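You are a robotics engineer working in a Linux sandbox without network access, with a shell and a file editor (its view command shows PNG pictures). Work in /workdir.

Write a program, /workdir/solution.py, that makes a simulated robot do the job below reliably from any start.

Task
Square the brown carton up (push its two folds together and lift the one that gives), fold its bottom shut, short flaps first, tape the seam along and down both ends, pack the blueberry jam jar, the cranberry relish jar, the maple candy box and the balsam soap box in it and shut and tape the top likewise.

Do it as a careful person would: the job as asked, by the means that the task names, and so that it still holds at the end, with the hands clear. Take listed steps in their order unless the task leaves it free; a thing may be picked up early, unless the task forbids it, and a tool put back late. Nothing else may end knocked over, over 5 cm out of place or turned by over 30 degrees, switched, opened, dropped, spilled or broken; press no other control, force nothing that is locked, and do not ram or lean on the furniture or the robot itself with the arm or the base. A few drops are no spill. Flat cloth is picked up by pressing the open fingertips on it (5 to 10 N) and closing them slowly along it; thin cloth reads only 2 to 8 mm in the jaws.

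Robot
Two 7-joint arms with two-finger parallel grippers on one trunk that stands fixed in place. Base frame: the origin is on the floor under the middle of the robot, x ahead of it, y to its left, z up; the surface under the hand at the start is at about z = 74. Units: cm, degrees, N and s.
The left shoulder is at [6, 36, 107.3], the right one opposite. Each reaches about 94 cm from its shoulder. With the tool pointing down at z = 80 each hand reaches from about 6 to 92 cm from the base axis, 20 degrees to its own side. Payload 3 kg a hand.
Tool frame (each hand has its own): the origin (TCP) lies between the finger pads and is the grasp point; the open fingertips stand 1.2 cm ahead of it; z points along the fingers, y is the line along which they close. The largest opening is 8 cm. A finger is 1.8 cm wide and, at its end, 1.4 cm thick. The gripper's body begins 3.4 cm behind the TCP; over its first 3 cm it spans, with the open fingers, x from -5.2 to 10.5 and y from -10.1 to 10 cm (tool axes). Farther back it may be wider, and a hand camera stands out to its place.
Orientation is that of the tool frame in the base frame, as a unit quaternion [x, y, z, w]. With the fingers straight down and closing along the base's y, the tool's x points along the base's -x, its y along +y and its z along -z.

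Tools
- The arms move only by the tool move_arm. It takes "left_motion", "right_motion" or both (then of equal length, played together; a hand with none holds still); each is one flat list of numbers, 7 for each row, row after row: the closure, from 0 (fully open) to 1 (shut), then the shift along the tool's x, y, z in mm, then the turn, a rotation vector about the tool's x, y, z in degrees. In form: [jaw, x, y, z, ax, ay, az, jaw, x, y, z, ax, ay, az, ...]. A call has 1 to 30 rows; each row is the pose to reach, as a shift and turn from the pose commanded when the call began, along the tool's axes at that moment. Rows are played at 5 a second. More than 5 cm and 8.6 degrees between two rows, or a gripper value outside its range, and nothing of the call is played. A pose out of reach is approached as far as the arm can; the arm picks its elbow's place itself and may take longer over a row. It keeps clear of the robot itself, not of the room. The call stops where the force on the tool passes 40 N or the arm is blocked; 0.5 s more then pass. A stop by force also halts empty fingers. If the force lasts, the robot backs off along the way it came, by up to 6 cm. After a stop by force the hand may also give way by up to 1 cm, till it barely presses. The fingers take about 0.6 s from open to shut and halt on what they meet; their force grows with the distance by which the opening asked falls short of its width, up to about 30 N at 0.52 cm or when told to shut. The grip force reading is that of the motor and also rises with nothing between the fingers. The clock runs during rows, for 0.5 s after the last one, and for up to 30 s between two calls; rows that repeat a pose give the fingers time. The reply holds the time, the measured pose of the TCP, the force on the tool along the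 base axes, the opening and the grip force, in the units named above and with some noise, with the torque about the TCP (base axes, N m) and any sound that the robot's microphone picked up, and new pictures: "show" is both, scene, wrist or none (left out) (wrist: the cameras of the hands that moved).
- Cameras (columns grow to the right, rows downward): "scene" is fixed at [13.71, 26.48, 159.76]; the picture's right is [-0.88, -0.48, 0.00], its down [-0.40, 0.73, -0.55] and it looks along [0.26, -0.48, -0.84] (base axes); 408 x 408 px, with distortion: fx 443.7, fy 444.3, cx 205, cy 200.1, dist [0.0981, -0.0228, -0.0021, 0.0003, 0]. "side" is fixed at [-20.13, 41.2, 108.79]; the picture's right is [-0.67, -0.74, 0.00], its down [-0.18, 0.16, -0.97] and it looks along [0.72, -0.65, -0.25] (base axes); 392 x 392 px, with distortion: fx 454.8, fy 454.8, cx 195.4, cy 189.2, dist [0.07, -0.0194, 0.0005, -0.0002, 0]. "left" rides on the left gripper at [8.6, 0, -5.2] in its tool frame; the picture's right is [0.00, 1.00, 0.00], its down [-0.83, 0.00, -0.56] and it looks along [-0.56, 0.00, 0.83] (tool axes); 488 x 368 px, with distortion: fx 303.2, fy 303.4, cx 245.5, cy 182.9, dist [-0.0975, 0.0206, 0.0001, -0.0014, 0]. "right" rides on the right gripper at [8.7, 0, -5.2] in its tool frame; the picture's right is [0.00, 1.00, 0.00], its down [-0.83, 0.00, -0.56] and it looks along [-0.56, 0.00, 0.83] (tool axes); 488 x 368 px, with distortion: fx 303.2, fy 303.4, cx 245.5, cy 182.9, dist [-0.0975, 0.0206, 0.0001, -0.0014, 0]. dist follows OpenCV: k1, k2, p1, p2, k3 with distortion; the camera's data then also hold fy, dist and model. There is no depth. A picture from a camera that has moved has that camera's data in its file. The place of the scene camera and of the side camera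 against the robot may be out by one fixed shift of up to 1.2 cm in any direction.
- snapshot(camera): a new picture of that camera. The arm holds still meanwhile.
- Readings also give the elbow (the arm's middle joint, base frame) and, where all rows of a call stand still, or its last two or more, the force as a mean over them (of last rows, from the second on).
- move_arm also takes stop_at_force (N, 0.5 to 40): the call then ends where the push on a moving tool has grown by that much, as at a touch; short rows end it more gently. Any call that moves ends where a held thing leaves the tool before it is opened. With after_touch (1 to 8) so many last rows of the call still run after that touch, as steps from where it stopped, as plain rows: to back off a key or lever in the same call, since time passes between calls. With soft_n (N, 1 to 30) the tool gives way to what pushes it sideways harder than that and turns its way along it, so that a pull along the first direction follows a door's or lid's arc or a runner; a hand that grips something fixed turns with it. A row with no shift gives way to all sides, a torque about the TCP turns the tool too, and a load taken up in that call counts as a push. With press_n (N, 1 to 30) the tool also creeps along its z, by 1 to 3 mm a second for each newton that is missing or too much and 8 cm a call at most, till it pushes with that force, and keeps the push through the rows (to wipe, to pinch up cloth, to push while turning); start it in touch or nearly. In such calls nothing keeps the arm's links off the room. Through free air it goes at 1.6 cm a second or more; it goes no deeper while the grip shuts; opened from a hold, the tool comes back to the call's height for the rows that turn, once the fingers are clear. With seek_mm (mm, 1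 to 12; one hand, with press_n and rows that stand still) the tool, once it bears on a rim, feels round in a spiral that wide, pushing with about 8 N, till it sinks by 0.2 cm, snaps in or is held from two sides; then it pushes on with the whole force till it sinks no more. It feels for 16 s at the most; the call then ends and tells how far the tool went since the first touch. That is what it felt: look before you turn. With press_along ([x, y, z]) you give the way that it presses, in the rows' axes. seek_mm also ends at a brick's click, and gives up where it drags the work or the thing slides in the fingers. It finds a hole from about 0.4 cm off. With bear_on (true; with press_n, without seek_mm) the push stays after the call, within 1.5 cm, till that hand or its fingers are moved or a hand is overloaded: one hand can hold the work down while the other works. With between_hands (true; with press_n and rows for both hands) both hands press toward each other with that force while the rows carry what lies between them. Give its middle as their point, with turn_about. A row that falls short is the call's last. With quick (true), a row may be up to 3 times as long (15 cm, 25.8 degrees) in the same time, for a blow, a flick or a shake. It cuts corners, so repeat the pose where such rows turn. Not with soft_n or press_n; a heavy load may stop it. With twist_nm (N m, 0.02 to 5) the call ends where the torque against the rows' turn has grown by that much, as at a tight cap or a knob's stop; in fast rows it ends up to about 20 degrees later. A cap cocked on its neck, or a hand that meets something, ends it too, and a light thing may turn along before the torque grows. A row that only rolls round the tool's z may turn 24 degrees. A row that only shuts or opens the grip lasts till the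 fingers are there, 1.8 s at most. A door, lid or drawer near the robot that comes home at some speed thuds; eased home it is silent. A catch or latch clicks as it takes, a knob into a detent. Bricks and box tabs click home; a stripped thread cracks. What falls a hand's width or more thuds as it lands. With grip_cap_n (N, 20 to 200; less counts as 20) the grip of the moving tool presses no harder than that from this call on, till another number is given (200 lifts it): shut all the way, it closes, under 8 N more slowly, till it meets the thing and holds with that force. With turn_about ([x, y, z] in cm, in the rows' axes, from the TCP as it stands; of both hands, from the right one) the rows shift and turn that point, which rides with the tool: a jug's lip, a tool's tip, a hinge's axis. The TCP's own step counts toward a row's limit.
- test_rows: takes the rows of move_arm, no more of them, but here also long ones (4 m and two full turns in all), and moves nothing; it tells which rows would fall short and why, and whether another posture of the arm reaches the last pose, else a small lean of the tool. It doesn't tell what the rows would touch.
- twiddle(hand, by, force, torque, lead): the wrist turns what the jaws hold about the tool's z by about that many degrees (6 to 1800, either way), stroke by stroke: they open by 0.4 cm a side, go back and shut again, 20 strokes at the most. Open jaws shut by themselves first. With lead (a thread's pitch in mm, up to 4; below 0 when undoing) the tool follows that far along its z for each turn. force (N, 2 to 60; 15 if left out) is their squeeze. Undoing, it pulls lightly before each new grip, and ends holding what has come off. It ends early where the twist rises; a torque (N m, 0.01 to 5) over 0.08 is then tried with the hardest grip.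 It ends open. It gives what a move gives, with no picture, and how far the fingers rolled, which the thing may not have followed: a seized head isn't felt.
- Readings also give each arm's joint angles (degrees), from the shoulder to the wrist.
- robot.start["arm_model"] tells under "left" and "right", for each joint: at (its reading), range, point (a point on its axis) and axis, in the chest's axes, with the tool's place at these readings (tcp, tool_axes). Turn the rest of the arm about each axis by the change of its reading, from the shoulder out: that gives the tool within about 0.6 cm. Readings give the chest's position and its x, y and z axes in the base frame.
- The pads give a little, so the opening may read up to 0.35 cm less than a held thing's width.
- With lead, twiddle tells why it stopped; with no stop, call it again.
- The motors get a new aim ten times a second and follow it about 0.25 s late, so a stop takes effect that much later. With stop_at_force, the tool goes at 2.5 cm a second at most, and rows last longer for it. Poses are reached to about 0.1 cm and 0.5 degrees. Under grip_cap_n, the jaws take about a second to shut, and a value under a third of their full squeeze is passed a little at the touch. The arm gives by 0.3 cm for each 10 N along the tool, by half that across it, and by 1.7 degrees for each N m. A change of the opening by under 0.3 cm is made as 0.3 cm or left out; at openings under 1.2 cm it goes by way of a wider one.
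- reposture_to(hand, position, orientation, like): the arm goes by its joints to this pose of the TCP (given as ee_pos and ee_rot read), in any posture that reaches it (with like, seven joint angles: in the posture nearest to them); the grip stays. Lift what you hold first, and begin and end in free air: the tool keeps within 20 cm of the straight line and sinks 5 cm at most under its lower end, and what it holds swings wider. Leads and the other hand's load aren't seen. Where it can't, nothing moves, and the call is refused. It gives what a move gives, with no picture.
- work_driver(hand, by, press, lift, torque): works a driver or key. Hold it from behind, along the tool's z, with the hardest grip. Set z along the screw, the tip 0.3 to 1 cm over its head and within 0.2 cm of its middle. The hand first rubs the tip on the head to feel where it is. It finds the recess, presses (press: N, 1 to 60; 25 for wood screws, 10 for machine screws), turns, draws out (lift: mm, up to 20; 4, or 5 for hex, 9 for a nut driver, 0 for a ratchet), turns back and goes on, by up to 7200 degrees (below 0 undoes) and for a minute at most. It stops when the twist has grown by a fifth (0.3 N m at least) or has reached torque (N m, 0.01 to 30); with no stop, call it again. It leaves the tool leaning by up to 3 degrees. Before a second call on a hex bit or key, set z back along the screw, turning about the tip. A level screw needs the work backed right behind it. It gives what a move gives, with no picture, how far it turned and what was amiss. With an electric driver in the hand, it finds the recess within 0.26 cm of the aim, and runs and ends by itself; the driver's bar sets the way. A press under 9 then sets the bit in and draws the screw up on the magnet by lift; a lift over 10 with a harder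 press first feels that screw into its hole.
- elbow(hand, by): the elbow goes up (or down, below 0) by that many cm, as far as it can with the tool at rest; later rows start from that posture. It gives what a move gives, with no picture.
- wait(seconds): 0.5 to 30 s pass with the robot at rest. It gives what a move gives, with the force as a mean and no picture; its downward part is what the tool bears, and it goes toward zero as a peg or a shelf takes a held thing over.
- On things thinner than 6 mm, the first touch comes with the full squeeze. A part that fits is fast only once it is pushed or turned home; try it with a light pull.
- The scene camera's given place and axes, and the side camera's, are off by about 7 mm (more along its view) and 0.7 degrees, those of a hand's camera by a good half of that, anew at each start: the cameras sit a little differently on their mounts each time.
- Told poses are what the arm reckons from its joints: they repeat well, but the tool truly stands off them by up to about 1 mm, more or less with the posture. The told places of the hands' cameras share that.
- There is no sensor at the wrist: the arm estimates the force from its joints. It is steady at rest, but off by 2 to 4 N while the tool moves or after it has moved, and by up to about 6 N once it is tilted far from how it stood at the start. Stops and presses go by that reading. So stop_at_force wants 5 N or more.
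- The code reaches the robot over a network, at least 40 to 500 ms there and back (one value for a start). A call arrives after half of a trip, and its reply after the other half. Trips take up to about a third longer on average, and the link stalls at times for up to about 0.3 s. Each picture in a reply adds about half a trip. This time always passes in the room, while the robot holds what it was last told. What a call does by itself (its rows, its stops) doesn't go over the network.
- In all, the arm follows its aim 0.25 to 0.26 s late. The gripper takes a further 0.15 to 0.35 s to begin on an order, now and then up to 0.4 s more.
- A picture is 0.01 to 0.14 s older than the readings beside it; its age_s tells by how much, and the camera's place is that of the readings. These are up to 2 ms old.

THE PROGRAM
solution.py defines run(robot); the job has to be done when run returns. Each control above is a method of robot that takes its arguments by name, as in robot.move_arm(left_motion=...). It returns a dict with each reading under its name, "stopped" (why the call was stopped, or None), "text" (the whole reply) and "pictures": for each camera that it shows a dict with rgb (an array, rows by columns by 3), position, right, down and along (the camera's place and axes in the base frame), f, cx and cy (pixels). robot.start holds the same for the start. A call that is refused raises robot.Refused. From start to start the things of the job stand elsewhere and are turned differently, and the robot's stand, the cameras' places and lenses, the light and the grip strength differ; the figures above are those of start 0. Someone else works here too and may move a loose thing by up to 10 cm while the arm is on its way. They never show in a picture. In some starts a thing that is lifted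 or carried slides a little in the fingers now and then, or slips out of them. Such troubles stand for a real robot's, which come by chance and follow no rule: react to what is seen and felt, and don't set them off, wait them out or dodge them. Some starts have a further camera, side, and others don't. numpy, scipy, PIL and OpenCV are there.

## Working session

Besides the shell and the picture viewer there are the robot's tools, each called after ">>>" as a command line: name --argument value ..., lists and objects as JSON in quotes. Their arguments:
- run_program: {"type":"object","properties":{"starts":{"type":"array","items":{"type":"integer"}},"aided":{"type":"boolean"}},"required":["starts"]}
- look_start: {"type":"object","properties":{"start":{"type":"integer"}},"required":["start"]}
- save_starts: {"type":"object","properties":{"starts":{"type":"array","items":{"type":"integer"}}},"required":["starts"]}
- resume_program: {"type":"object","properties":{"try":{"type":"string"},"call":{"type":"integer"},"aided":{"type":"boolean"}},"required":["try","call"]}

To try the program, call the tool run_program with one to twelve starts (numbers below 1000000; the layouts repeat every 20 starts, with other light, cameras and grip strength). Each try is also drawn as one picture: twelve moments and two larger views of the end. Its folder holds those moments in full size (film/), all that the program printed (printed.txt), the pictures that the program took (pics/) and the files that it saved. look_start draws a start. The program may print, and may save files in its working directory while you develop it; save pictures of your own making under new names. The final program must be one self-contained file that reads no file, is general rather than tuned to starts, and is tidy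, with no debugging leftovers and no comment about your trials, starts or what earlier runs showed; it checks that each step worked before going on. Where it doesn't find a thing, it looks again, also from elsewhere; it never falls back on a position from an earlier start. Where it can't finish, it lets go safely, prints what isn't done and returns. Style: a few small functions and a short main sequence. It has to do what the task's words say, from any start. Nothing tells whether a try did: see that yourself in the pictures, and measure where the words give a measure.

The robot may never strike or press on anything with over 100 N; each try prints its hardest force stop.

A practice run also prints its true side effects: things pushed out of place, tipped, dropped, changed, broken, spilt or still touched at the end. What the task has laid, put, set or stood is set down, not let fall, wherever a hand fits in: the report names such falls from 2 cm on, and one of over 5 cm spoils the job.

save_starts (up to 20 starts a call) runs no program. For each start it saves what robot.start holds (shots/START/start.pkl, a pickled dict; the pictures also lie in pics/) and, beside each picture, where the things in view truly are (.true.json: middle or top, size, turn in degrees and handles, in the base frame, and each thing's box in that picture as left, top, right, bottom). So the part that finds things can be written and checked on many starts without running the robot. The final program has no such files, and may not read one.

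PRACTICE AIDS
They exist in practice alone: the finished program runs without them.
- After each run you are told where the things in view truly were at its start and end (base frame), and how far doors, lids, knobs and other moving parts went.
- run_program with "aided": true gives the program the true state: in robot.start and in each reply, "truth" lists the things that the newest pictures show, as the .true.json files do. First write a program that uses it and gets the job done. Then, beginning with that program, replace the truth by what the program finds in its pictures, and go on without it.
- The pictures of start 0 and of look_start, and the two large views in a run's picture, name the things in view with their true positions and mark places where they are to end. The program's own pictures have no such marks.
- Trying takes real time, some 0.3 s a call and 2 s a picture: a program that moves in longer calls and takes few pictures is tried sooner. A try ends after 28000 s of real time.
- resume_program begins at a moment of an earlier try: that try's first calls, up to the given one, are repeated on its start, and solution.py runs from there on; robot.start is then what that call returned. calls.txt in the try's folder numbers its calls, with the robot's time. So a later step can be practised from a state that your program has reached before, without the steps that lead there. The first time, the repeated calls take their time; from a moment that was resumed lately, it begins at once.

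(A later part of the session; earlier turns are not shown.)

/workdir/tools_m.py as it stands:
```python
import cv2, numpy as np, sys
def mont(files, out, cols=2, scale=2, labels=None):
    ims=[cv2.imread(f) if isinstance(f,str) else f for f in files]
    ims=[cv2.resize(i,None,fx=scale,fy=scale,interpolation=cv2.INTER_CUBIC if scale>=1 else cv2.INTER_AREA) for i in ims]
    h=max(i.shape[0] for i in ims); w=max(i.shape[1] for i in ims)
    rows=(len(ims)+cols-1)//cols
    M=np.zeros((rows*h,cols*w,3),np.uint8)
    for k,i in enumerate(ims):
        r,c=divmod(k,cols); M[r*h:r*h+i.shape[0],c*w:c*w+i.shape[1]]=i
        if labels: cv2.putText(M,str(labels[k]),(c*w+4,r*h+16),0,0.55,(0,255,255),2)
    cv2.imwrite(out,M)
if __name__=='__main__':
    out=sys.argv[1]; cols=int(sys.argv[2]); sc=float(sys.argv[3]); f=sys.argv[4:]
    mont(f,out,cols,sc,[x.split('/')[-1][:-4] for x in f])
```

```bash
cd /workdir; cat src/p4.py src/p5.py
```

```text
# ---------------------------------------------------------------- setting the carton up

LYING = Shape(oblong(22.7, 26.3, 89.6), 'warm', 'not warm')     # squared, on its side
STANDING = Shape(oblong(22.7, 15.7, 100.2), 'warm', 'not warm')     # on end, all flaps straight


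def sheet_route(scene):
    """Places through which the flat carton slides to where it is squared, short of what stands behind it."""
    goal = vec(max(46, scene.edge + 13), -24, -96, 0)
    behind = ~scene.free & (CELLS[..., 0] > max(scene.carton[0], scene.edge + 25))
    route = []
    for k in np.linspace(0, 1, 13)[1:]:
        place = scene.carton + (goal - scene.carton) * vec(k, k ** 0.7, k ** 1.5, 0)
        while (cells_under(place, -19.5, 19.5, 14) & behind).any() and place[0] > scene.edge + 8:
            place[0] -= 0.5
        route.append(place)
    return route


def clear_room(rig, scene, route):
    """Puts aside what the carton or the hands would run into."""
    zone = np.any([cells_under(place, -19, 19, 13.5) for place in route], 0)
    again(put_aside, rig, scene, GUN, zone | cells_under(route[-1], 0, 26, 6) | work_zone(scene.work))
    zone |= cells_under(route[-1], -34, 0, 6) | cells_under(route[-1], -26, 0, 13)
    zone |= cells_under(scene.work, -21, 21, 24) | cells_under(scene.work, -29, 0, 16)
    for name in sorted(scene.others(GUN), key=lambda n: -scene.places[n][1]):
        again(put_aside, rig, scene, name, zone)


def view_sheet(rig, scene):
    rig.rest('left')
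    for _ in range(3):
        place = find_sheet([from_above(rig, at_height(scene.carton, 118) - X * 2)], scene.carton, vec(12, 12, 35, 0))
        if place is None:
            rig.rest('right')
            place = find_sheet(survey(rig), *ANYWHERE)
            rig.rest('left')
        if place is None:
            break
        moved, scene.carton = norm((place - scene.carton)[:2]), place
        if moved < 3:
            return
    raise Trouble('the flat carton is not in sight')


def slide(rig, way):
    """Presses both hands on the flat carton and slides it along a way, at whose end the hands stand abreast."""
    def pose(hand, place, height):
        yaw = place[2] - way[-1][2] - 80
        point = at_height(place, 75.9 + height) + heading(yaw) * 13.5 * SIDE[hand] + heading(yaw + 90) * np.clip(44 - way[0][0], 0, 6)
        return Pose(point, pitched(yaw + 180, 8 * (hand == 'left')), 0.5)

    rig.rest(*HANDS)
    rig.both(lambda h: [pose(h, way[0], 14), pose(h, way[0], 1.5)])
    rig.both(lambda h: [pose(h, way[0], -0.45)] * 2, step=0.6)
    rig.both(lambda h: [pose(h, place, -0.45) for place in way], step=1.2, swing=4)
    rig.both(lambda h: [pose(h, way[-1], 2), pose(h, way[-1], 16)])


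def bring_sheet(rig, scene):
    """Brings the flat carton to where it is squared."""
    route = sheet_route(scene)
    for _ in range(6):
        clear_room(rig, scene, route)
        view_sheet(rig, scene)
        route = sheet_route(scene)
        if (abs(scene.carton - route[-1]) < vec(1.5, 1.5, 5, 1)).all():
            return
        clear_room(rig, scene, route)
        way = [scene.carton] + [place for place in route if abs(place[2] - scene.carton[2]) < 36]
        slide(rig, way)
        scene.carton = way[-1]
    raise Trouble('the flat carton does not slide into place')


def left_fold_pose(sheet, angle, squeeze, lean):
    """The left fingertips against the lower fold, while the wall there stands at angle."""
    R = turn(sheet.t, -lean) @ pitched(sheet.place[2] + 180)
    height = 1.8 * sin(lean) - 0.1      # of the fingers' edge over the hinge
    if height > 0.35 * cos(angle):
        s = (height * cos(angle) - 0.35) / sin(angle)
    else:
        s = min(0, (0.35 * cos(angle) - height) * sin(lean) / cos(lean) - 0.35 * sin(angle))
    return Pose(sheet.at(-18.5 + squeeze + s, 0, height + 0.35) - R @ vec(-0.9, 0, 1.2), R, 0.15)


def right_fold_pose(sheet, angle, squeeze, press=0):
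    """The right fingertips in the notch of the fold that rises, while its wall stands at angle."""
    R = turn(sheet.t, 6) @ pitched(sheet.place[2] + 180)
    z = 0.35 + 15 * sin(angle) + max(0, -0.35 * cos(angle)) - press
    return Pose(sheet.at(3.5 + 15 * cos(angle) - squeeze, 0, z) - R @ vec(0.9, 0, 1.2), R, 0.15)


def open_sheet(rig, sheet):
    """Pushes the two folds together, lifts the one that gives, and bends it past square since it springs back."""
    def follow(steps, step):
        rig.move({'left': [left_fold_pose(sheet, angle, squeeze, lean) for angle, squeeze, lean, _ in steps],
                  'right': [right_fold_pose(sheet, angle, squeeze, press) for angle, squeeze, _, press in steps]}, step=step)

    rig.move({'left': [raised(left_fold_pose(sheet, 2, -1, 3), 12)], 'right': [raised(right_fold_pose(sheet, 2, -1), 12)]})
    follow([(2, -1, 3, 0)], 2)
    follow([(2, 1, 3, 0)] * 3, 0.5)
    follow([(10, 0.9, 3, 0), (15, 0.6, 3, 0), (20, 0.4, 3, 0), (20, 0.4, 3, 0)], 0.6)
    follow([(30, 0.3, 3, 0), (40, 0.2, 8, 0.05), (50, 0.15, 17, 0.1), (60, 0.15, 24, 0.1), (70, 0.1, 30, 0.15),
            (80, 0.1, 30, 0.2), (88, 0.1, 30, 0.5), (90, 0, 30, 0.8)], 0.8)
    rig.go('left', rig.here('left', Z * 2 - sheet.u * 1.5), rig.here('left', Z * 14 - sheet.u * 5), step=1.5)
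    rig.go('right', *[right_fold_pose(sheet, angle, 0, min(0.8, 2.6 - angle / 60)) for angle in range(90, 136, 5)], step=0.9)
    rig.wait(8)
    rig.go('right', *[right_fold_pose(sheet, angle, 0, 0.1) for angle in range(130, 84, -5)], step=0.9)
    rig.go('right', rig.here('right', Z + sheet.u * 2), rig.here('right', Z * 8 + sheet.u * 6), step=1.5)


def locate(rig, shape, guess, shear=0, good=0.6):
    """The carton's place, seen from straight above it, or None if it has not this shape."""
    z = min(shape.outline[0, 2] + 36, 131)
    for shift in (vec(-4.5, 0, 0), vec(-5, 4, 0), vec(0, -3, 2)):
        place, score = fit([from_above(rig, at_height(guess, z) + shift)], shape, guess, vec(12, 12, 30, shear))
        if score > good:
            if norm((place - guess)[:2]) < 4:
                return place
            guess = place


def square_up(rig, scene):
    """Opens the flat carton into a tube, which lies on its side."""
    for _ in range(3):
        bring_sheet(rig, scene)
        sheet = Frame(scene.carton, TABLE)
        try:
            open_sheet(rig, sheet)
        except Trouble as why:
            print('squaring is tried again:', why)
            rig.both(lambda h: [rig.here(h, Z + sheet.u * SIDE[h] * 2), rig.here(h, Z * 16 + sheet.u * SIDE[h] * 5)])
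        rig.rest('left')
        place = locate(rig, LYING, vec(*sheet.at(-6.2, 0)[:2], scene.carton[2], 0), good=0.55)
        if place is not None:
            scene.carton = place
            return
    raise Trouble('the carton does not open')


def tip_up(rig, box, end):
    """Takes the lying carton by a short bottom flap and tips it up to stand at end."""
    middle = box.at(-0.3, 0, 7.85)
    grip = Pose(box.at(-11.5, -11.8, 12.3), pitched(box.place[2] + 90, 60), 0.65)
    before = grip._replace(p=grip.p - grip.R[:, 2] * 5)

    def tipped(angle, lift):
        spin = turn(box.u, -angle)
        centre = at_height(middle[:2] + (end - middle[:2]) * angle / 90, TABLE + 7.85 * cos(angle) + 13.2 * sin(angle) + lift)
        return Pose(centre + spin @ (grip.p - middle), spin @ grip.R)

    rig.rest('right')
    rig.swing('left', raised(before, 10), (25, 17, 54, 135, -88, 72, -45))
    rig.go('left', before)
    rig.go('left', grip, step=1)
    rig.jaws(['left'], 1)
    if rig.opening('left') > 0.15:
        rig.attempt({'left': [tipped(angle, 0.4) for angle in range(0, 91, 10)] + [tipped(90, 0)]}, step=1.5, swing=5)
    rig.jaws(['left'], 0.7)
    p, R, _ = rig.aim['left']
    rig.attempt({'left': [Pose(p + Z * 8, turn(box.u, 30) @ R) if p[2] > 96 else Pose(p - R[:, 2] * 5)]}, step=2)
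    rig.rest('left')


def stand_up(rig, scene):
    """Stands the carton bottom up."""
    for _ in range(3):
        lying = scene.carton
        end = vec(max(scene.work[0], scene.edge + 12), lying[1])
        tip_up(rig, Frame(lying, TABLE), end)
        scene.carton = locate(rig, STANDING, vec(*end, lying[2] + 8, -16), shear=25)
        if scene.carton is not None:
            return
        scene.carton = locate(rig, LYING, lying, good=0.55)
        if scene.carton is None:
            break
    raise Trouble('the carton does not stand on end')


def pinch_pose(place, hand, z, jaw=None):
    """A hand over the middle of a short flap of the standing carton."""
    across = heading(place[2] + place[3])
    return Pose(Frame(place, z).at(11 * SIDE[hand], 0) + across * 0.17 * SIDE[hand], pitched(place[2] + place[3] - 90), jaw)


def true_up(rig, scene):
    """Carries the standing carton by its short flaps to the work place and makes its corners square."""
    goal = scene.work
    for _ in range(4):
        place = scene.carton
        rig.both(lambda h: [pinch_pose(place, h, 109, 0.55), pinch_pose(place, h, 103)])
        if not rig.attempt({h: [pinch_pose(place, h, 98.3)] for h in HANDS}, step=1, stop_at_force=12):
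            rig.jaws(HANDS, 1)
            beyond = goal - vec(0, 0, 0, np.clip(place[3] * 0.5 + np.sign(place[3]) * 5, -14, 14))
            way = [place + (beyond - place) * k for k in np.linspace(0, 1, 6)] + [beyond, goal]
            rig.attempt({h: [pinch_pose(p, h, 98.8) for p in way] + [pinch_pose(goal, h, 98.3)] for h in HANDS}, step=1.5, swing=5)
            rig.jaws(HANDS, 0.55)
        between = (rig.aim['left'].p + rig.aim['right'].p) / 2
        rig.both(lambda h: [rig.here(h, Z * 6)])
        rig.rest('left')
        scene.carton = locate(rig, STANDING, vec(*between[:2], goal[2], 0), shear=25)
        if scene.carton is None:
            break
        if (abs(scene.carton - goal) < vec(1.5, 2, 5, 3)).all():
            return
    raise Trouble('the carton does not stand square')

# ---------------------------------------------------------------- folding and taping

BOTTOM_UP, UPRIGHT = 92.65, 85.25       # the height of the upper flaps' hinges
OVER_CARTON = [(24, 3, 70, 8), (8, 4, 90, 7), (-6, 4, 90, 7), (-15, 3, 100)]        # the gun's way to the left end
ELBOW_OUT = (-55, 10, 35, 115, 0, 70, 50)       # keeps the right arm off the left hand while taping


def outline(z):
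    return Shape(oblong(22.7, 15.7, z), 'warm', 'not warm')


def find_box(rig, scene, z, shape=None, good=0.6):
    """Looks where the carton stands, shut or of the shape given. Returns its frame at the hinges' height z."""
    place = locate(rig, shape or outline(z + 0.35), scene.carton * vec(1, 1, 1, 0), good=good)
    if place is None:
        raise Trouble('the carton is not as it should be')
    scene.carton = place
    return Frame(place, z)


def find_end(rig, scene, box):
    """Finds the carton by its right end wall, which looks the same however the long flaps stand."""
    foot = [(11.35, v, TABLE, 1, 0) for v in np.linspace(-6.5, 6.5, 12)]
    corners = [(11.35, 7.85 * side, z, 0, side) for side in (-1, 1) for z in np.linspace(TABLE + 1, box.z - 2, 9)]
    view = rig.look('right', box.at(27, 0, 24), box.place[2] + 250)
    place, score = fit([view], Shape(np.array(foot + corners), 'warm', 'table'), scene.carton, vec(6, 6, 15, 0))
    if score > 0.6:
        scene.carton = place


def patch(box, s, v, z):
    return np.array([[box.at(s + a, v + b, z) for a in (-1.2, 0, 1.2)] for b in (-1.2, 0, 1.2)])


def covered(view, box, *point):
    """The share of a patch around this point of the carton's frame that shows card."""
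    return view.sample(view.masks['warm'], patch(box, *point)).mean()


def flap_pose(box, hand, long, angle, face, gap=0):
    """Fingers on the outside (face 1) or the inside (face -1) of a flap that leans inward by angle."""
    inward = -SIDE[hand] * (box.t if long else box.u)
    station = SIDE[hand] * (2 - max(angle, 0) / 17)       # the hands pass each other as the long flaps come down
    hinge = box.at(station, 7.5 * SIDE[hand]) if long else box.at(11 * SIDE[hand], 0, -0.35)
    lean = 28 + (hand == 'right') * np.clip(face * angle / 5, 0, 12) if long else 35
    R = tool_axes(inward * sin(lean) - Z * cos(lean), -box.t)
    if hand == 'right' and not long:
        R = turn(box.u, -18) @ R
    along, normal = Z * cos(angle) + inward * sin(angle), face * (Z * sin(angle) - inward * cos(angle))
    steep = -R[:, 2] @ normal
    if steep > 0:       # the fingertips touch the flap's face
        reach, off = 6.5 - min(2, 3 * steep), vec(0.9, 1.4) @ abs(normal @ R[:, :2])
    else:       # the fingers' sides touch its edge
        reach, off = 6.5, ((0.9 if long else 1.9) - 1.1 * steep) / (-R[:, 2] @ along)
    return Pose(hinge + along * reach + normal * (off + gap + 0.35 * (face > 0)) - R[:, 2] * 1.2, R, 0 if long else 1)


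def sweep(rig, box, long, face, angles, step=1, **options):
    """Both hands bend a pair of flaps through these angles. Returns why they stopped short, or None."""
    return rig.attempt({h: [flap_pose(box, h, long, a, face) for a in angles] for h in HANDS}, step=step, **options)


def tuck_pose(box, hand, angle, gap=0):
    """The inner one of the open fingers on a short flap, so that it can follow the flap into the carton."""
    inward = -SIDE[hand] * box.u
    R = turn(box.u, -22 * (hand == 'right')) @ tool_axes(inward * sin(12) - Z * cos(12), -box.t)
    along, normal = Z * cos(angle) + inward * sin(angle), Z * sin(angle) - inward * cos(angle)
    touch = box.at(11 * SIDE[hand], -2, -0.35) + along * (5 if angle < 75 else 3.6) + normal * (0.35 + gap)
    return Pose(touch - R @ vec(-0.9 * (hand == 'right'), SIDE[hand] * (5.4 if angle < 78 else 4), 1.2), R, 0)


def lift_pose(box, hand, angle, gap=0):
    """Fingers that reach in from the end under a short flap, and stay behind it as it comes up to angle."""
    outward = SIDE[hand] * box.u
    R = turn(box.u, -12 * (hand == 'right')) @ pitched(box.place[2] + 180, 50 * SIDE[hand])
    along, normal = Z * cos(angle) - outward * sin(angle), Z * sin(angle) + outward * cos(angle)
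    tips = box.at(11 * SIDE[hand], 0, -0.35) + along * 5.5 + normal * np.interp(angle, (-90, -70, -45), (3.4, 2, 1.25))
    return Pose(tips + outward * gap - R[:, 2] * 1.2, R, 1)


def raise_short(rig, box):
    """Gets under the spread short flaps and bends them in so far that they spring back to upright."""
    rig.both(lambda h: [raised(lift_pose(box, h, -90, 4), 12), lift_pose(box, h, -90, 4)])
    rig.both(lambda h: [lift_pose(box, h, a) for a in range(-90, 51, 10)], step=1.2)
    rig.both(lambda h: [lift_pose(box, h, 20), lift_pose(box, h, 0, 2), raised(lift_pose(box, h, 0, 4), 6)], step=1.5)


def fold_short(rig, box, extra):
    """Folds the short flaps in and holds them well past level so that they stay level. Fails if one sticks out."""
    rig.both(lambda h: [raised(tuck_pose(box, h, 0, 3), 8), tuck_pose(box, h, 0, 3)])
    angles = (0, 15, 30, 45, 60, 77, 79, 90, 105, 120, 135, 150)
    rig.both(lambda h: [tuck_pose(box, h, a) for a in (*angles, {'left': 165, 'right': 161}[h] + extra)], step=1)
    rig.wait(25)
    rig.both(lambda h: [tuck_pose(box, h, a) for a in (150, 130, 110, 90, 79)], step=1.5)
    rig.both(lambda h: [rig.here(h, Z * 12 + box.u * SIDE[h] * 4)], step=2.5)
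    rig.rest('left')
    view = from_above(rig, at_height(box.place, 125) - X * 4.5)
    rig.rest('right')
    return max(covered(view, box, 15 * end, 0, 2) for end in (-1, 1)) < 0.5


def hold_pose(box, z, s=6, v=-0.3, skew=-25):
    """The left fingertips on the long flaps; as given, one on each side of the seam."""
    R = pitched(box.place[2] - 90 + skew, -50)
    return Pose(box.at(s, v, z + 0.35) - R @ vec(0.9, 0, 1.2), R, 0)


def hold_down(rig, box, *spot):
    """Bears on the long flaps with the left hand, at about 22 N, so that they stay shut and the carton stays put."""
    rig.go('left', hold_pose(box, -0.7, *spot), step=0.6)
    rig.go('left', rig.here('left', -Z * np.clip((22 - rig.force('left')[2]) * 0.04, -0.2, 0.8)))
    if rig.force('left')[2] < 8:
        raise Trouble('the left hand finds no flaps under it')


def fold_long(rig, box, start):
    """Folds the long flaps from the angle start and leaves the left hand on them. Fails if they catch."""
    def beside(hand, out, up):
        pose = flap_pose(box, hand, True, start, 1, 1.2)
        return pose._replace(p=pose.p + (box.t * SIDE[hand] * out + Z * up) * (start < 0))

    rig.both(lambda h: [beside(h, 0, 0)._replace(p=box.at(13 * SIDE[h], 13 * SIDE[h], 11.5)),
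                        beside(h, 2.5, 5), beside(h, 2.5, 0), beside(h, 0, 0)])
    if sweep(rig, box, True, 1, range(start, 41, 10), step=0.8, stop_at_force=15) or sweep(rig, box, True, 1, (50, 60, 70, 80, 88, 96)):
        rig.both(lambda h: [rig.here(h, box.t * SIDE[h] * 2 + Z), rig.here(h, box.t * SIDE[h] * 4 + Z * 8)])
        rig.rest(*HANDS)
        return False
    rig.go('left', rig.here('left', Z * 3), hold_pose(box, 2.5, v=-1), hold_pose(box, -0.4), step=1, swing=6)
    rig.go('right', rig.here('right', Z * 3 + box.t), rig.here('right', Z * 12 + box.t * 6), step=2)
    hold_down(rig, box)
    return True


def gun_pose(box, s, z, slope, v=0):
    """The grip on the gun that has the roller at (s, v, z) and the handle rising toward the right end by slope."""
    ahead, side = -box.u * cos(slope) - Z * sin(slope), Z * cos(slope) - box.u * sin(slope)
    under = np.cross(side, ahead)
    return Pose(box.at(s, v, z + 0.35) - ahead * 18.9 + side * 3.35 + under * 0.3,
                tool_axes(under * cos(16) + ahead * sin(16), -ahead), 1)


def check_seat(rig, scene, *way_back):
    """Lays the gun down again if it has slid in the jaws; when it sits right, its handle fills most of the picture."""
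    view = rig.view('right')
    DEV('seat', view.masks['red'][:int(view.middle[1])].mean())
    if view.masks['red'][:int(view.middle[1])].mean() < 0.55:
        carry(rig, scene, *way_back)
        lay_down(rig, scene, scene.places[GUN], 10)
        raise Slip(GUN)


def lay_tape(rig, scene, z):
    """Rolls a strip up the left end, along the seam and down the right end, and tears it off.

    On the ends the push has to keep growing, since the gun yields in the jaws and does not spring back.
    """
    def roll(way, step):
        carry(rig, scene, *[gun_pose(box, *point) for point in way], step=step, swing=6 if step > 2 else 4)

    if rig.resting('left') and not fold_long(rig, find_box(rig, scene, z, good=0.4), 0):
        raise Trouble('the long flaps do not fold shut')
    box = find_box(rig, scene, z, good=0.4)
    rig.swing('right', camera_at(at_height(scene.places[GUN], 112), 90), ELBOW_OUT)
    take(rig, scene, GUN)
    carry(rig, scene, raised(scene.grasp, 10))
    check_seat(rig, scene)
    roll(OVER_CARTON, 2.5)
    check_seat(rig, scene, *[gun_pose(box, *point) for point in OVER_CARTON[::-1]])
    roll([(-14.5, -1, 108), (-13.5, -5.1, 115)], 1.5)
    roll([(-11.5, -5.1, 115)] * 3, 0.4)
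    roll([(-11.35, -3.5, 112), (-11.2, -2, 105), (-11, -0.7, 95)], 0.6)
    roll([(-11, 0, 85), (-11, 0.6, 76), (-10.8, 1.1, 70), (-10.5, 1.5, 70), (-10.1, 1.5, 70), (-9.8, 0.55, 70), (-9, 0.5, 72)], 0.45)
    rig.go('left', hold_pose(box, 2), hold_pose(box, 2, 2, -5.8, -12), step=1.5)
    hold_down(rig, box, 2, -5.8, -12)
    roll([(-5, 0.4, 66), (10.6, 0.4, 66)], 0.8)
    roll([(11.4, 0.9, 68), (12.3, 0.9, 68), (12.9, 0.4, 68), (12.9, -0.3, 66), (11.5, -0.8, 62), (11.4, -0.8, 32)], 0.75)
    roll([(10.6, -0.6, 28), (10, -0.4, 25), (10, -4.5, 25)], 0.5)
    roll([(15, -4.5, 25), (20, -4, 35)], 0.8)
    roll(OVER_CARTON[:1], 2.5)
    rig.go('left', rig.here('left', Z * 5), rig.here('left', Z * 13 - box.u * 12), step=2)


def taped(rig, box):
    """Whether tape, which is more saturated than card, lies along the seam and down both ends."""
    for end, yaw, pitch in ((0, 270, 34), (-1, 195, 15), (1, 250, 34)):
        view = rig.look('right', box.at(24 * end, 0, 26), box.place[2] + yaw, pitch)
        track = [(11.35 * end, z) for z in (-1.2, -1.9, -2.6, -3.3)] if end else [(s, 0.35) for s in range(-10, 11, 2)]
        sat = view.sample(view.sat, np.array([[box.at(s, v, z) for v in (-4.5, -0.8, 0.8, 4.5)] for s, z in track]))
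        DEV('contrast', sat[:, 1:3].min(1) - sat[:, ::3].mean(1))
        if (sat[:, 1:3].min(1) - sat[:, ::3].mean(1)).min() < 0.05:
            return False
    return True


def return_gun(rig, scene, zone):
    """Lays the gun where it belongs, or aside while that place is in the zone."""
    if scene.held is None:
        take(rig, scene, GUN)
        carry(rig, scene, raised(scene.grasp, 7.5))
    lay_down(rig, scene, spare_place(scene, GUN, zone, scene.gun_home), 10)


def seal(rig, scene, z, start, zone):
    """Folds the upper flaps shut from the angle start, short ones first, and tapes them."""
    spread = start < 0
    for extra in (0, 4, 8, 8):
        box = Frame(scene.carton, z)
        rig.rest(*HANDS)
        if spread:
            raise_short(rig, box)
        spread = not fold_short(rig, box, extra)
        if not spread and fold_long(rig, box, start):
            break
        find_end(rig, scene, box)
    else:
        raise Trouble('the flaps do not fold shut')
    for _ in range(3):
        again(lay_tape, rig, scene, z)
        again(return_gun, rig, scene, zone)
        rig.rest(*HANDS)
        if taped(rig, find_box(rig, scene, z)):
            return
    raise Trouble('the tape does not lie along the seam and down both ends')


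def seal_bottom(rig, scene):
    seal(rig, scene, BOTTOM_UP, 0, work_zone(scene.carton))
```

```bash
cd /workdir; cat src/p6.py src/p7.py; cat mkd.sh mkt.sh lg.sh; cat tmp/ov.py; ls src runs | head -150
```

```text
# ---------------------------------------------------------------- turning the carton over and packing it

CLAMP_POSTURE = {'left': (-10, 56, 56, 111, 46, 30, -126), 'right': (54, 45, -80, 158, 94, 109, -168)}
# The goods in their order, each with the side or the end of the carton that it goes to.
GOODS = {'blueberry jam jar': -1, 'cranberry relish jar': 1, 'maple candy box': 1, 'balsam soap box': -1}
FLAPS = np.r_[oblong(37.8, 14.4, UPRIGHT + 0.6), oblong(21.7, 31, UPRIGHT + 0.6)]
SPREAD = Shape(FLAPS[(abs(FLAPS[:, :2]) > (12, 8.5)).any(1)], 'warm', 'not warm')      # the top flaps level


def clamp_pose(box, hand, roll, tilt, z, gap):
    """A level hand against an end wall, rolled about the carton's length."""
    inward, camera = -SIDE[hand] * box.u, turn(box.u, -roll) @ -Z
    R = tool_axes(inward * cos(tilt) + camera * sin(tilt), camera)
    edge = -0.9 * np.sign(tilt)
    return Pose(at_height(box.place, z) - inward * (11.35 + gap) + camera * edge - R @ vec(edge, 0, 1.2), R, 0.2)


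def turn_over(rig, scene):
    """Rolls the carton onto its taped bottom between the two hands, and sets it where the left hand reaches into it."""
    def follow(way, **options):
        rig.both(lambda h: [clamp_pose(box, h, *point) for point in way], **options)

    def clamped():
        return (rig.force('right') - rig.force('left')) @ box.u > 10

    for _ in range(3):
        box = find_box(rig, scene, BOTTOM_UP)
        rig.rest(*HANDS)
        for h in HANDS:
            rig.swing(h, clamp_pose(box, h, 0, 25, 100, 7), CLAMP_POSTURE[h])
        follow([(0, 25, 100, 7), (0, 9, 84.8, 2)], step=2)
        follow([(0, 9, 84.8, -0.6)] * 2, step=0.5)
        if clamped():
            break
        follow([(0, 9, 84.8, 2), (0, 25, 100, 7)])
        rig.rest(*HANDS)
    else:
        raise Trouble('the hands get no hold on the carton')
    follow([(0, 6, 91, -0.6)], step=1)
    scene.carton = vec(scene.work[0], -24, scene.work[2], 0)
    box = Frame(scene.carton, UPRIGHT)
    follow([(0, 6, 91, -0.6)], step=1, swing=2)
    follow([(roll, 6 - roll / 15, 91, -0.6) for roll in range(10, 181, 10)], swing=6)
    follow([(180, -9, 83.2, -0.6)], step=1)
    if not clamped():
        raise Trouble('the carton has left the hands')
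    follow([(180, -9, 82, -0.6), (180, -9, 82, 0.6), (180, -9, 83, 2.5)], step=0.5)
    follow([(180, -25, 100, 7)], step=2.5)
    rig.rest(*HANDS)
    find_box(rig, scene, UPRIGHT, outline(UPRIGHT + 7.5))


def bend_out(rig, box, long):
    """Bends a pair of top flaps out and far down, so that they spring back to about level."""
    def inside(hand, up):
        return raised(flap_pose(box, hand, long, 0, -1, 1.2), up)

    rig.both(lambda h: [inside(h, 0)._replace(p=box.at(15 * SIDE[h], 9 * SIDE[h] * long, 14))])
    rig.both(lambda h: [Pose(box.at(2 * SIDE[h], 7 * SIDE[h], 11))] * long + [inside(h, 3.5), inside(h, 0)])
    if not sweep(rig, box, long, -1, range(0, -161, -10)):
        sweep(rig, box, long, -1, range(-160, -69, 10), step=1.5)
    rig.both(lambda h: [rig.here(h, Z * 10)])


def open_top(rig, scene):
    """Spreads the four top flaps, so that a hand can dip into the carton."""
    for _ in range(3):
        box = Frame(scene.carton, UPRIGHT)
        bend_out(rig, box, False)
        bend_out(rig, box, True)
        rig.rest(*HANDS)
        box = find_box(rig, scene, UPRIGHT, SPREAD, good=0.3)
        if min(covered(rig.seen, box, s, v, 0.5) for s, v in ((16, -2), (-16, -2), (0, 13), (0, -13))) > 0.5:
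            return
    raise Trouble('the top flaps do not stay open')


def packed_pose(box, name):
    """Where the hand lets go of one of the goods: the jars stand in the middle, the boxes lie at the ends."""
    side = GOODS[name]
    if 'jar' in name:
        return Pose(box.at(0, 3.5 * side, -5.2), pitched(box.place[2] + 90 * side, 18), 0.15)
    return Pose(box.at(6.2 * side, 1.6, -4.5), turn(box.t, -15 * side) @ pitched(box.place[2] - 90, 10), 0.28)


def put_in(rig, scene, name):
    take(rig, scene, name, to_pack=True)
    grasp, goal = scene.grasp, packed_pose(Frame(scene.carton, UPRIGHT), name)
    between = Pose(at_height((grasp.p + goal.p) / 2, 95), pitched(80, 18))
    carry(rig, scene, Pose(at_height(grasp.p, 95)), between, Pose(at_height(goal.p, 95), goal.R))
    set_down(rig, scene, goal)
    del scene.places[name]
    rig.go('left', raised(between, 4))


def looks(view, box, name):
    """The brightness, against a flap's, and the colour of the place in the carton that one of the goods goes to."""
    spot = patch(box, 0, 3.4 * GOODS[name], -5) if 'jar' in name else patch(box, 7 * GOODS[name], 0, -7.5)
    return vec(view.sample(view.light, spot).mean() / view.sample(view.light, patch(box, 0, -12, 0.5)).mean(),
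               view.sample(view.masks[THINGS[name].shape.colour], spot).mean())


def pack(rig, scene):
    box = Frame(scene.carton, UPRIGHT)
    for name in GOODS:
        empty = looks(rig.seen, box, name)
        rig.rest('right')
        again(put_in, rig, scene, name)
        rig.rest('left')
        box = find_box(rig, scene, UPRIGHT, SPREAD, good=0.3)
        DEV('looks', looks(rig.seen, box, name) - empty)
        if (looks(rig.seen, box, name) - empty).max() < 0.1:
            raise Trouble(f'the {name} does not show in the carton')


def seal_top(rig, scene):
    beside = cells_under(scene.carton, -13, 13, 9.5)
    in_the_way = scene.gun_home is not None and room(beside, GUN, scene.gun_home)[0] <= 0
    seal(rig, scene, UPRIGHT, -90, work_zone(scene.carton) if in_the_way else beside)


def put_gun_back(rig, scene):
    """Where the carton stands on the gun's own place, pushes it to the left and lays the gun there."""
    def push(by, up=0):
        R = turn(box.u, -18) @ pitched(box.place[2] + 180, 40)
        return Pose(box.at(12.8 - by, 0, up - 3), R, 0.3)

    if scene.gun_home is not None:
        box = Frame(scene.carton, UPRIGHT)
        distance = max(0, scene.gun_home[1] + 25 - box.place[1])
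        rig.go('right', push(-2, 14), push(-2))
        rig.go('right', push(distance), push(distance - 2), step=1)
        rig.go('right', push(distance - 3, 14))
        scene.carton = np.r_[box.at(-distance, 0)[:2], box.place[2:]]
        find_box(rig, scene, UPRIGHT)
        again(return_gun, rig, scene, cells_under(scene.carton, -13, 13, 9.5))
    laid = scene.places[GUN]
    scene.inspect(rig, GUN)
    rig.rest(*HANDS)
    if scene.gun_home is not None or norm((scene.places[GUN] - laid)[:2]) > 4 or abs(wrap(scene.places[GUN][2] - laid[2])) > 25:
        raise Trouble(f'the {GUN} does not lie in its place')


# ---------------------------------------------------------------- the job

STEPS = {'find the things': look_round,
         'square the carton up': square_up,
         'stand it bottom up': stand_up,
         'make its corners square': true_up,
         'shut and tape its bottom': seal_bottom,
         'turn it over': turn_over,
         'open its top': open_top,
         'pack the goods': pack,
         'shut and tape its top': seal_top,
         'put the tape gun back': put_gun_back}


def let_go(rig, scene):
    """Puts back what is held and takes the hands clear."""
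    with suppress(Trouble):
        if scene.held:
            hand = THINGS[scene.held].hand
            carry(rig, scene, Pose(at_height(rig.aim[hand].p, max(rig.aim[hand].p[2] + 8, 103))), step=1)
            lay_down(rig, scene, scene.places[scene.held], 26)
    if scene.held:
        rig.attempt({THINGS[scene.held].hand: [rig.here(THINGS[scene.held].hand, -Z * 35)]}, step=0.5, stop_at_force=8)
    rig.attempt({h: [Pose(jaw=0)] * 4 + [rig.here(h, Z * 12)] for h in HANDS})
    with suppress(Trouble):
        rig.rest(*HANDS)


def run(robot):
    rig, scene = Rig(robot), Scene()
    for number, step in enumerate(STEPS.values()):
        try:
            step(rig, scene)
        except Trouble as why:
            print(f'Stopped: {why}. Not done: {", ".join(list(STEPS)[number:])}.')
            let_go(rig, scene)
            return
    print('The carton is packed and taped at its bottom and top.')
#!/bin/bash
# mkd.sh [keep file]: dev build, optionally resuming after a kept step
cd /workdir; cat src/p[0-7].py src/dev.py > solution.py
[ -n "$1" ] && echo "BLOB = '$(cat $1)'" >> solution.py
cd tmp && python3 -c "import sys; sys.path.insert(0,'..'); import solution" && python3 -m pyflakes ../solution.py 2>/dev/null | grep -v redefin
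#!/bin/bash
# mkt.sh test.py keepfile
cd /workdir; cat src/p[0-7].py src/dev.py src/$1 > solution.py
[ -n "$2" ] && echo "BLOB = '$(cat $2)'" >> solution.py
cd tmp && python3 -c "import sys; sys.path.insert(0,'..'); import solution" && python3 -m pyflakes ../solution.py 2>/dev/null | grep -v redefin
#!/bin/bash
# lg.sh run: condensed log
grep -v "~\|contrast\|KEEP\| locate \| packed \| hold \|heard: snap$" runs/$1/log.txt | sed -e 's/babo=90 //; s/bawa=8[0-9] //; s/frbo=90 //; s/tilt 90 //; s/stopped in //; s/the force on the tool //; s/move_arm in //' | cut -c1-${2:-190}
import sys; sys.path.insert(0,'/workdir')
import os; os.chdir('/workdir/tmp')
from solution import *
from tools_c import load
def getview(run,n,hand='right'):
    d=pickle.loads(zlib.decompress(base64.b64decode(open(f'/workdir/runs/{run}/keep_0.txt').read())))
    c=load(f'/workdir/runs/{run}/pics/{n}_{hand}'); return View(c,d['gains'][hand],d['offset'][hand]),c
def draw(v,c,shape,place,k=2):
    im=cv2.resize(c['rgb'][:,:,::-1].copy(),None,fx=k,fy=k)
    m=cv2.resize(v.masks[shape.colour],None,fx=k,fy=k)>0.5
    im[m^ndimage.binary_erosion(m)]=(255,0,255)
    for p in v.pixels(placed(shape.outline[:,:3],place))[0]: cv2.circle(im,(int(p[0]*k+k/2),int(p[1]*k+k/2)),2,(0,255,0),-1)
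    return im
if __name__=='__main__':
    out=[]
    for run,n,g in (('050_start71',327,vec(43.9,-20.5,-107,0)),('050_start64',310,vec(43,-23.3,-105,0))):
        v,c=getview(run,n); p,s=fit([v],SPREAD,g,vec(12,12,30,0)); print(p,s); out.append(draw(v,c,SPREAD,p))
    cv2.imwrite('/workdir/tmp/a.png',np.hstack(out))
runs:
002_start5
003_start18
004_start14
005_start14
006_start14
007_start14
008_start0
009_start14
010_start14
011_start14
012_start14
013_start14
014_start14
015_start14
016_start14
017_start14
018_start14
019_start14
020_start14
021_start14
022_start14
023_start14
024_start14
025_start14
026_start14
027_start14
028_start14
029_start14
030_start14
031_start14
032_start14
033_start14
034_start14
035_start14
036_start14
037_start14
038_start14
039_start14
040_start14
041_start14
042_start14
043_start14
044_start15
044_start20
044_start23
044_start24
044_start26
044_start28
044_start29
044_start31
044_start33
044_start39
045_start23
045_start26
045_start29
045_start39
046_start23
047_start23
048_start44
048_start46
048_start49
048_start51
049_start51
050_start64
050_start66
050_start69
050_start71
051_start73
051_start84
051_start86
051_start89
052_start86
053_start86
054_start100
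054_start101
054_start102
054_start103
054_start105
054_start106
054_start107
054_start109
055_start102
056_start105
057_start105
058_start105
059_start102
060_start102
061_start108
061_start110
061_start112
061_start126
062_start110
063_start114
063_start115
063_start116
063_start117
063_start118
063_start119
063_start120
063_start146

src:
dev.py
p0.py
p1.py
p2.py
p3.py
p4.py
p5.py
p6.py
p7.py
t1.py
t2.py
t3.py
t4.py
t5.py
t6.py
tr.py
```

```bash
cd /workdir; cat src/dev.py; ./lg.sh 063_start115 170 | tail -60; ls runs/063_start115/pics | tr '\n' ' ' | sed 's/[0-9]*_[a-z]*.json //g'
```

```text
# ---- dev hooks
import pickle, base64, zlib, traceback
np.set_printoptions(precision=2, suppress=True, linewidth=200)
VERBOSE = False; SC = []; REL = [None, None]; TRUTH = {}; CALLS = [0]; RIG = []; LOG = open('log.txt', 'w')
def log(*a): print(*a, file=LOG, flush=True)
class Spy:
    def __init__(s, r): s.r = r; s.start = r.start; s.Refused = r.Refused; s.note(r.start)
    def note(s, x):
        for t in x.get('truth') or []: TRUTH[t['name']] = t
    def __getattr__(s, n):
        def f(**kw):
            x = getattr(s.r, n)(**kw); CALLS[0] += 1; s.note(x)
            ex = [l for l in x['text'].split('\n') if not l.startswith(('time','left_','right_','chest','left joints','right joints','pictures','stops so far','stopped in','heard: rip'))] if n != 'snapshot' else []
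            if x.get('stopped'): ex.append(x['stopped'].split(';')[0])
            if ex: log(f'  !{CALLS[0]} {n} in', [q.name for q in traceback.extract_stack()[:-1] if q.name not in ('g', 'f', 'play', 'attempt', 'move', 'go', 'both', 'again')][-2:], ' / '.join(ex).replace('approached as far as the arm can', '')[:230])
            for h in HANDS if n == 'move_arm' else ():
                if h + '_motion' in kw:
                    q = np.array(x[h + '_joint angles']); lo, hi = np.array(s.start['arm_model'][h]['range']).T; m = np.minimum(q - lo, hi - q)
                    if m.min() < 4: log(f'      lim {CALLS[0]}', h, f'j{m.argmin() + 1}={q[m.argmin()]:.0f}', [f.name for f in traceback.extract_stack()[:-1] if f.name not in ('g', 'f', 'play', 'attempt', 'move', 'go', 'both', 'again', 'carry', 'follow')][-1])
            if SC and SC[0].held and n != 'snapshot':
                name = SC[0].held; h = THINGS[name].hand; t = truth_of(name)
                if t:
                    R = Rotation.from_quat(x[h + '_ee_rot']).as_matrix(); rel = R.T @ (vec(*t[0]) - x[h + '_ee_pos'])
                    if VERBOSE or REL[0] != name or norm(rel - REL[1]) > 0.3:
                        log(f"    ~{CALLS[0]} t={x['time']:.1f} {name[:9]} rel {rel} z {x[h + '_ee_pos'][2]:.0f} tilt {t[2]} o {x[h + '_opening']} g {x[h + '_gripper_force']} F {vec(*x[h + '_contact_force'])} T {R.T @ x[h + '_wrist_torque']}"); REL[:] = name, rel
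            return x
        return f
def say(tag=''):
    g = RIG[0]; l = g.state
    log(f"#{CALLS[0]} {tag} t={l['time']:.0f}", *[f"| {h[0]} {g.measured(h,0).p.round(1)} F{g.force(h).round(0)} o{l[h+'_opening']:.1f} {[round(v) for v in l[h+'_joint angles']]}" for h in HANDS])
def carton():
    o = [''.join(w[:2] for w in n.replace('brown carton ', '').replace(' flap', '').split()) + f"={t['now']:.0f}" for n, t in TRUTH.items() if 'now' in t and abs(t['now']) > 2.5 and n not in ('brown carton left wall', 'brown carton right wall')]
    t = TRUTH.get('brown carton'); i = TRUTH.get('brown carton inside')
    return ' '.join(sorted(o)) + f" tilt {t and t['tilt']} {i and (i['top'], i['yaw'])}"
def spy(name, after):
    f = globals()[name]
    def g(*a, **k):
        r = f(*a, **k); after(r, *a); return r
    globals()[name] = g
def truth_of(name):
    t = TRUTH.get('red tape gun' if name == GUN else name); return t and (t['centre'], t['yaw'], t.get('tilt'))
_fit = fit; LAST = [0]
def fit(*a, **k):
    r = _fit(*a, **k); LAST[0] = r[1]; return r
def peek(rig):
    if TRUTH: rig.robot.snapshot(camera='scene')
    return carton()
def DEV(tag, *a): log('   ', tag, *a)
spy('take', lambda r, rig, sc, n, *a: log(f'#{CALLS[0]} took', n, sc.places[n][:3], truth_of(n), 'o', rig.opening(THINGS[n].hand)))
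spy('locate', lambda r, *a: log(f'#{CALLS[0]} locate', r, round(float(LAST[0]), 2), carton()))
spy('view_sheet', lambda r, rig, sc: log(f'#{CALLS[0]} sheet', Frame(sc.carton, 0).at(-7.5, 0)[:2], sc.carton[2].round(1), round(float(LAST[0]), 2), truth_of('brown carton')))
spy('fold_short', lambda r, rig, *a: log(f'#{CALLS[0]} short', r, peek(rig)))
spy('raise_short', lambda r, rig, *a: log(f'#{CALLS[0]} raised', peek(rig)))
spy('hold_down', lambda r, rig, *a: log(f'#{CALLS[0]} hold', rig.force('left')))
spy('fold_long', lambda r, rig, *a: log(f'#{CALLS[0]} long', r, rig.force('left')))
spy('put_in', lambda r, rig, sc, n: (peek(rig), log(f'#{CALLS[0]} packed', n, truth_of(n))))
_wait = Rig.wait
def wait(rig, seconds):
    _wait(rig, seconds)
    if seconds > 15: log(f'#{CALLS[0]} dwell', ' '.join(w for w in peek(rig).split() if w[:2] in ('le', 'ri')), rig.force('left'), rig.force('right'))
Rig.wait = wait
def keep(tag, scene):
    rig = RIG[0]; log(f"#{CALLS[0]} KEEP {tag} t={rig.state['time']:.0f}")
    d = dict(calls=CALLS[0], aim={h: tuple(a) for h, a in rig.aim.items()}, gains=rig.gains, offset=rig.offset, scene=dict(vars(scene), grasp=None), step=tag)
    open(f'keep_{tag}.txt', 'w').write(base64.b64encode(zlib.compress(pickle.dumps(d))).decode())
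BLOB = None
def run(robot):
    rig, scene, first = Rig(Spy(robot)), Scene(), 0; RIG.append(rig); SC.append(scene)
    if BLOB:
        d = pickle.loads(zlib.decompress(base64.b64decode(BLOB))); CALLS[0] = d['calls']; first = d['step'] + 1
        rig.aim = {h: Pose(*a) for h, a in d['aim'].items()}; rig.gains = d['gains']; rig.offset = d['offset']; scene.__dict__.update(d['scene'])
    if first == 7: find_box(rig, scene, UPRIGHT, SPREAD, good=0.3)
    for number, step in list(enumerate(STEPS.values()))[first:]:
        try:
            step(rig, scene); keep(number, scene)
            if number == 0: log('edge', scene.edge, 'work', scene.work, rig.offset)
        except Trouble as why:
            log('STOP', why, [f'{q.name}:{q.lineno}' for q in traceback.extract_tb(why.__traceback__)]); say('END'); print('STOP', number, str(why)[:150])
            let_go(rig, scene); return
    print('DONE')
edge 26.5 work [  42.3  -25.  -111.     0. ] {'left': array([-0.47, -0.05,  0.  ]), 'right': array([ 0.17, -0.32,  0.  ])}
#26 took tape gun [ 46.44 -49.9   14.09] ([46.2, -50.0, 78.9], 14.0, 0) o 2.2
#41 took maple candy box [ 42.26   9.83 584.39] ([42.1, 10.0, 77.5], -136.0, 0) o 4.88
#51 sheet [ 47.8  -15.15] -70.0 0.62 ([48.3, -14.9, 74.2], -69.0, 0)
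#61 sheet [ 46.73 -16.91] -95.1 0.62 ([47.3, -16.5, 74.2], -94.0, 0)
#103 dwell lebo=154 ribo=153 [-2.1 -2.1  0.1] [0.3 5.  1.8]
#112 short True bawa=92 lebo=94 ribo=93 ([42.7, -25.1, 92.1], -109.0)
#120 long True [-1.  -0.7 18.7]
#130 took tape gun [ 52.02 -52.91  13.98] ([51.8, -53.0, 79.0], 14.0, 0) o 2.2
    seat 0.37175742
#156 long True [-0.8  0.  16.1]
#166 took tape gun [ 52.04 -52.75  14.57] ([51.8, -52.8, 78.9], 15.0, 0) o 2.2
    seat 0.53797555
#192 long True [-1.3 -2.3 18.8]
#202 took tape gun [ 52.03 -52.57  14.92] ([51.7, -52.7, 78.8], 15.0, 0) o 2.2
    seat 0.4691769
#228 long True [-1.9 -1.8 16.5]
#238 took tape gun [ 52.08 -52.35  15.44] ([51.8, -52.5, 78.9], 16.0, 0) o 2.2
    seat 0.48332492
  !260 ['turn_gun', 'lay_from_hanging'] row 3 (right hand): passed its limit at 60 N (the readings are from after the stop)
#289 long True [-1.1 -0.5 16.9]
#299 took tape gun [ 53.55 -51.49  15.86] ([53.4, -51.6, 78.8], 16.0, 0) o 2.2
    seat 0.46314955
#325 long True [-4.1  0.5 19.2]
#335 took tape gun [ 53.68 -51.35  16.2 ] ([53.5, -51.4, 78.9], 16.0, 0) o 2.2
    seat 0.4018905
STOP the tape gun slipped ['run:1379', 'seal_bottom:1120', 'seal:1111', 'again:684', 'lay_tape:1059', 'check_seat:1042']
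#342 END t=823 | l [ 42.4 -31.7  94.3] F[-2. -1. 18.] o8.0 [42, 40, 27, 94, -93, 40, 105] | r [ 49.8 -54.3  97.1] F[ 1.  1. -1.] o4.8 [-62, -10, 39, 147, 29, 32, -63]
000_left.png 000_right.png 000_scene.png 000_side.png 006_left.png 007_right.png 010_left.png 011_right.png 014_right.png 016_right.png 019_left.png 022_left.png 027_right.png 030_right.png 047_left.png 050_left.png 068_right.png 081_right.png 100_right.png 116_right.png 128_right.png 136_scene.png 142_right.png 145_scene.png 155_right.png 158_right.png 161_right.png 166_right.png 177_right.png 179_right.png 185_right.png 195_right.png 198_right.png 201_right.png 206_right.png 217_right.png 219_right.png 225_right.png 234_right.png 238_right.png 240_right.png 245_right.png 256_right.png 258_right.png 263_right.png 273_right.png 276_right.png 278_right.png 284_right.png 294_right.png 297_right.png 312_right.png 314_right.png 330_right.png 339_right.png 342_right.png 344_right.png 350_right.png 360_right.png 362_right.png 368_right.png 377_right.png 380_right.png 382_right.png 388_right.png 
```

```bash
cd /workdir; for r in 116 117; do ./lg.sh 063_start$r 170 | tail -32; echo; done; grep -h "seat" runs/063*/log.txt | tr '\n' ' '; python3 tools_m.py tmp/a.png 4 0.8 runs/063_start115/pics/{166,206,245,284}_right.png runs/062_start110/pics/{376,379,449,453}_right.png
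```

```text
    seat 0.74930614
    seat 0.74923366
      lim 152 left j7=117 hold_down
      lim 153 left j7=117 hold_down
#219 took blueberry jam jar [  67.99   18.   -199.34] ([67.9, 18.1, 78.8], 32.0, 0) o 4.99
    looks [0.37 0.  ]
#239 took cranberry relish jar [  56.37   17.09 -155.04] ([56.4, 17.1, 78.8], -167.0, 0) o 4.99
  !243 ['put_in', 'set_down'] row 8 (left hand): changed by as much as was asked
    looks [0.72 0.61]
  !256 ['put_in', 'take'] left hand out of reach, : row 7 (row 7: the arm is stretched; short by 0.6 cm and 7.0 degrees)
  !257 ['put_in', 'take'] left hand out of reach, : row 2 (row 2: the arm is stretched; short by 3.0 cm and 0.0 degrees)
#264 took maple candy box [ 66.07   7.08 -14.74] ([66.1, 7.0, 77.5], -15.0, 0) o 4.87
  !265 ['put_in', 'carry'] heard: thud / row 16 (left hand): the held thing left the tool
#278 took maple candy box [60.07  0.83 30.42] ([60.2, 0.9, 77.5], 30.0, 0) o 4.87
  !281 ['put_in', 'set_down'] row 8 (left hand): changed by as much as was asked
    looks [0.2 0. ]
#298 took balsam soap box [ 44.04  16.06 492.02] ([44.1, 16.1, 77.5], -48.0, 0) o 4.78
    looks [0.15 1.  ]
#314 raised bato=-85 frto=-85 lebo=90 leto=9 ribo=90 rito=10 ([41.7, -24.4, 74.8], -112.0)
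#318 dwell lebo=90 leto=159 ribo=90 rito=152 [-0.9 -2.8  1.8] [1.1 3.6 3. ]
#327 short True bato=-85 frto=-85 lebo=90 leto=97 ribo=90 rito=88 ([41.7, -24.4, 74.8], -112.0)
      lim 329 left j7=116 fold_long
      lim 333 left j7=118 fold_long
      lim 335 left j7=119 hold_down
      lim 336 left j7=119 hold_down
#336 long True [-0.4 -0.7 18.5]
#350 took tape gun [ 50.06 -59.23   9.41] ([50.2, -59.3, 78.9], 9.0, 2) o 2.21
    seat 0.5484121
      lim 381 left j7=116 fold_long
#384 long True [ 0.1  0.  18.5]
STOP the tape gun is not in sight ['run:1379', 'seal_top:1240', 'seal:1111', 'again:678', 'lay_tape:1057', 'g:1342', 'take:527', 'inspect:435', 'search:424']
#397 END t=995 | l [ 38.8 -29.4  86.9] F[ 0.  1. 18.] o8.0 [36, 44, 30, 99, -122, 24, 115] | r [ 60.4 -66.2 108.8] F[-1.  1.  3.] o8.0 [-58, 30, 27, 78, 14, 96, 53]

edge 26.5 work [  42.3  -25.  -111.     0. ] {'left': array([-0.05,  0.38,  0.  ]), 'right': array([-0.18,  0.38,  0.  ])}
#26 took tape gun [ 49.27 -49.52  16.84] ([49.3, -49.5, 78.9], 17.0, 0) o 2.21
#52 took blueberry jam jar [61.6   9.41 80.07] ([61.6, 9.4, 78.8], -163.0, 0) o 5.02
#65 took maple candy box [  40.45    9.19 -101.7 ] ([40.5, 9.2, 77.5], -102.0, 0) o 4.9
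  !69 ['lay_down', 'set_down'] row 8 (left hand): changed by as much as was asked
#75 sheet [ 50.84 -10.27] -103.6 0.75 ([51.0, -10.3, 74.2], -104.0, 0)
#85 sheet [ 47.16 -16.68] -96.8 0.76 ([47.1, -16.5, 74.2], -96.0, 0)
#127 dwell lebo=154 ribo=156 [-2.2 -1.6  0.2] [-0.4  1.8  3.5]
#136 short True bawa=90 lebo=94 ribo=95 ([42.7, -25.0, 92.1], -112.0)
#144 long True [ 2.6  0.2 18.9]
#154 took tape gun [ 53.18 -53.25  16.25] ([53.2, -53.1, 79.0], 16.0, 0) o 2.21
    seat 0.54774374
#180 long True [ 1.2  0.3 19.2]
#190 took tape gun [ 53.17 -53.21  15.27] ([53.2, -53.3, 78.9], 15.0, 0) o 2.21
    seat 0.5297032
#216 long True [ 0.5  1.  19.7]
#226 took tape gun [ 53.34 -53.24  14.68] ([53.3, -53.2, 78.9], 15.0, 0) o 2.21
    seat 0.516757
  !231 ['lay_down', 'set_down'] row 8 (right hand): changed by as much as was asked
#252 long True [ 0.4  0.8 18. ]
#262 took tape gun [ 53.62 -53.18  14.09] ([53.7, -53.3, 79.0], 14.0, 0) o 2.21
    seat 0.5490013
#288 long True [ 0.1  2.4 18. ]
#298 took tape gun [ 53.76 -53.2   13.37] ([53.7, -53.2, 78.9], 13.0, 0) o 2.21
    seat 0.5532866
  !301 ['roll', 'carry'] heard: thud / row 15 (right hand): the held thing left the tool
  !302 wait in ['wait', 'wait'] heard: thud, thud
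STOP the tape gun cannot be taken up again ['run:1379', 'seal_bottom:1120', 'seal:1111', 'again:683', 'right_gun:671']
#382 END t=793 | l [ 46.  22. 110.] F[-2.  2.  1.] o8.0 [22, -23, -2, 138, -1, 65, 20] | r [ 46. -56. 110.] F[-1. -1.  1.] o5.6 [-2, -20, -22, 134, -8, 65, -20]

    seat 0.37175742     seat 0.53797555     seat 0.4691769     seat 0.48332492     seat 0.46314955     seat 0.4018905 STOP the tape gun slipped ['run:1379', 'seal_bottom:1120', 'seal:1111', 'again:684', 'lay_tape:1059', 'check_seat:1042']     seat 0.74930614     seat 0.74923366     seat 0.5484121     seat 0.54774374     seat 0.5297032     seat 0.516757     seat 0.5490013     seat 0.5532866     seat 0.8086995     seat 0.7508237     seat 0.6075117     seat 0.5677246     seat 0.71273196     seat 0.66313034     seat 0.7106601     seat 0.7115604     seat 0.82260144     seat 0.8202241     seat 0.8219922     seat 0.8217651     seat 0.8220325     seat 0.82235014 
```

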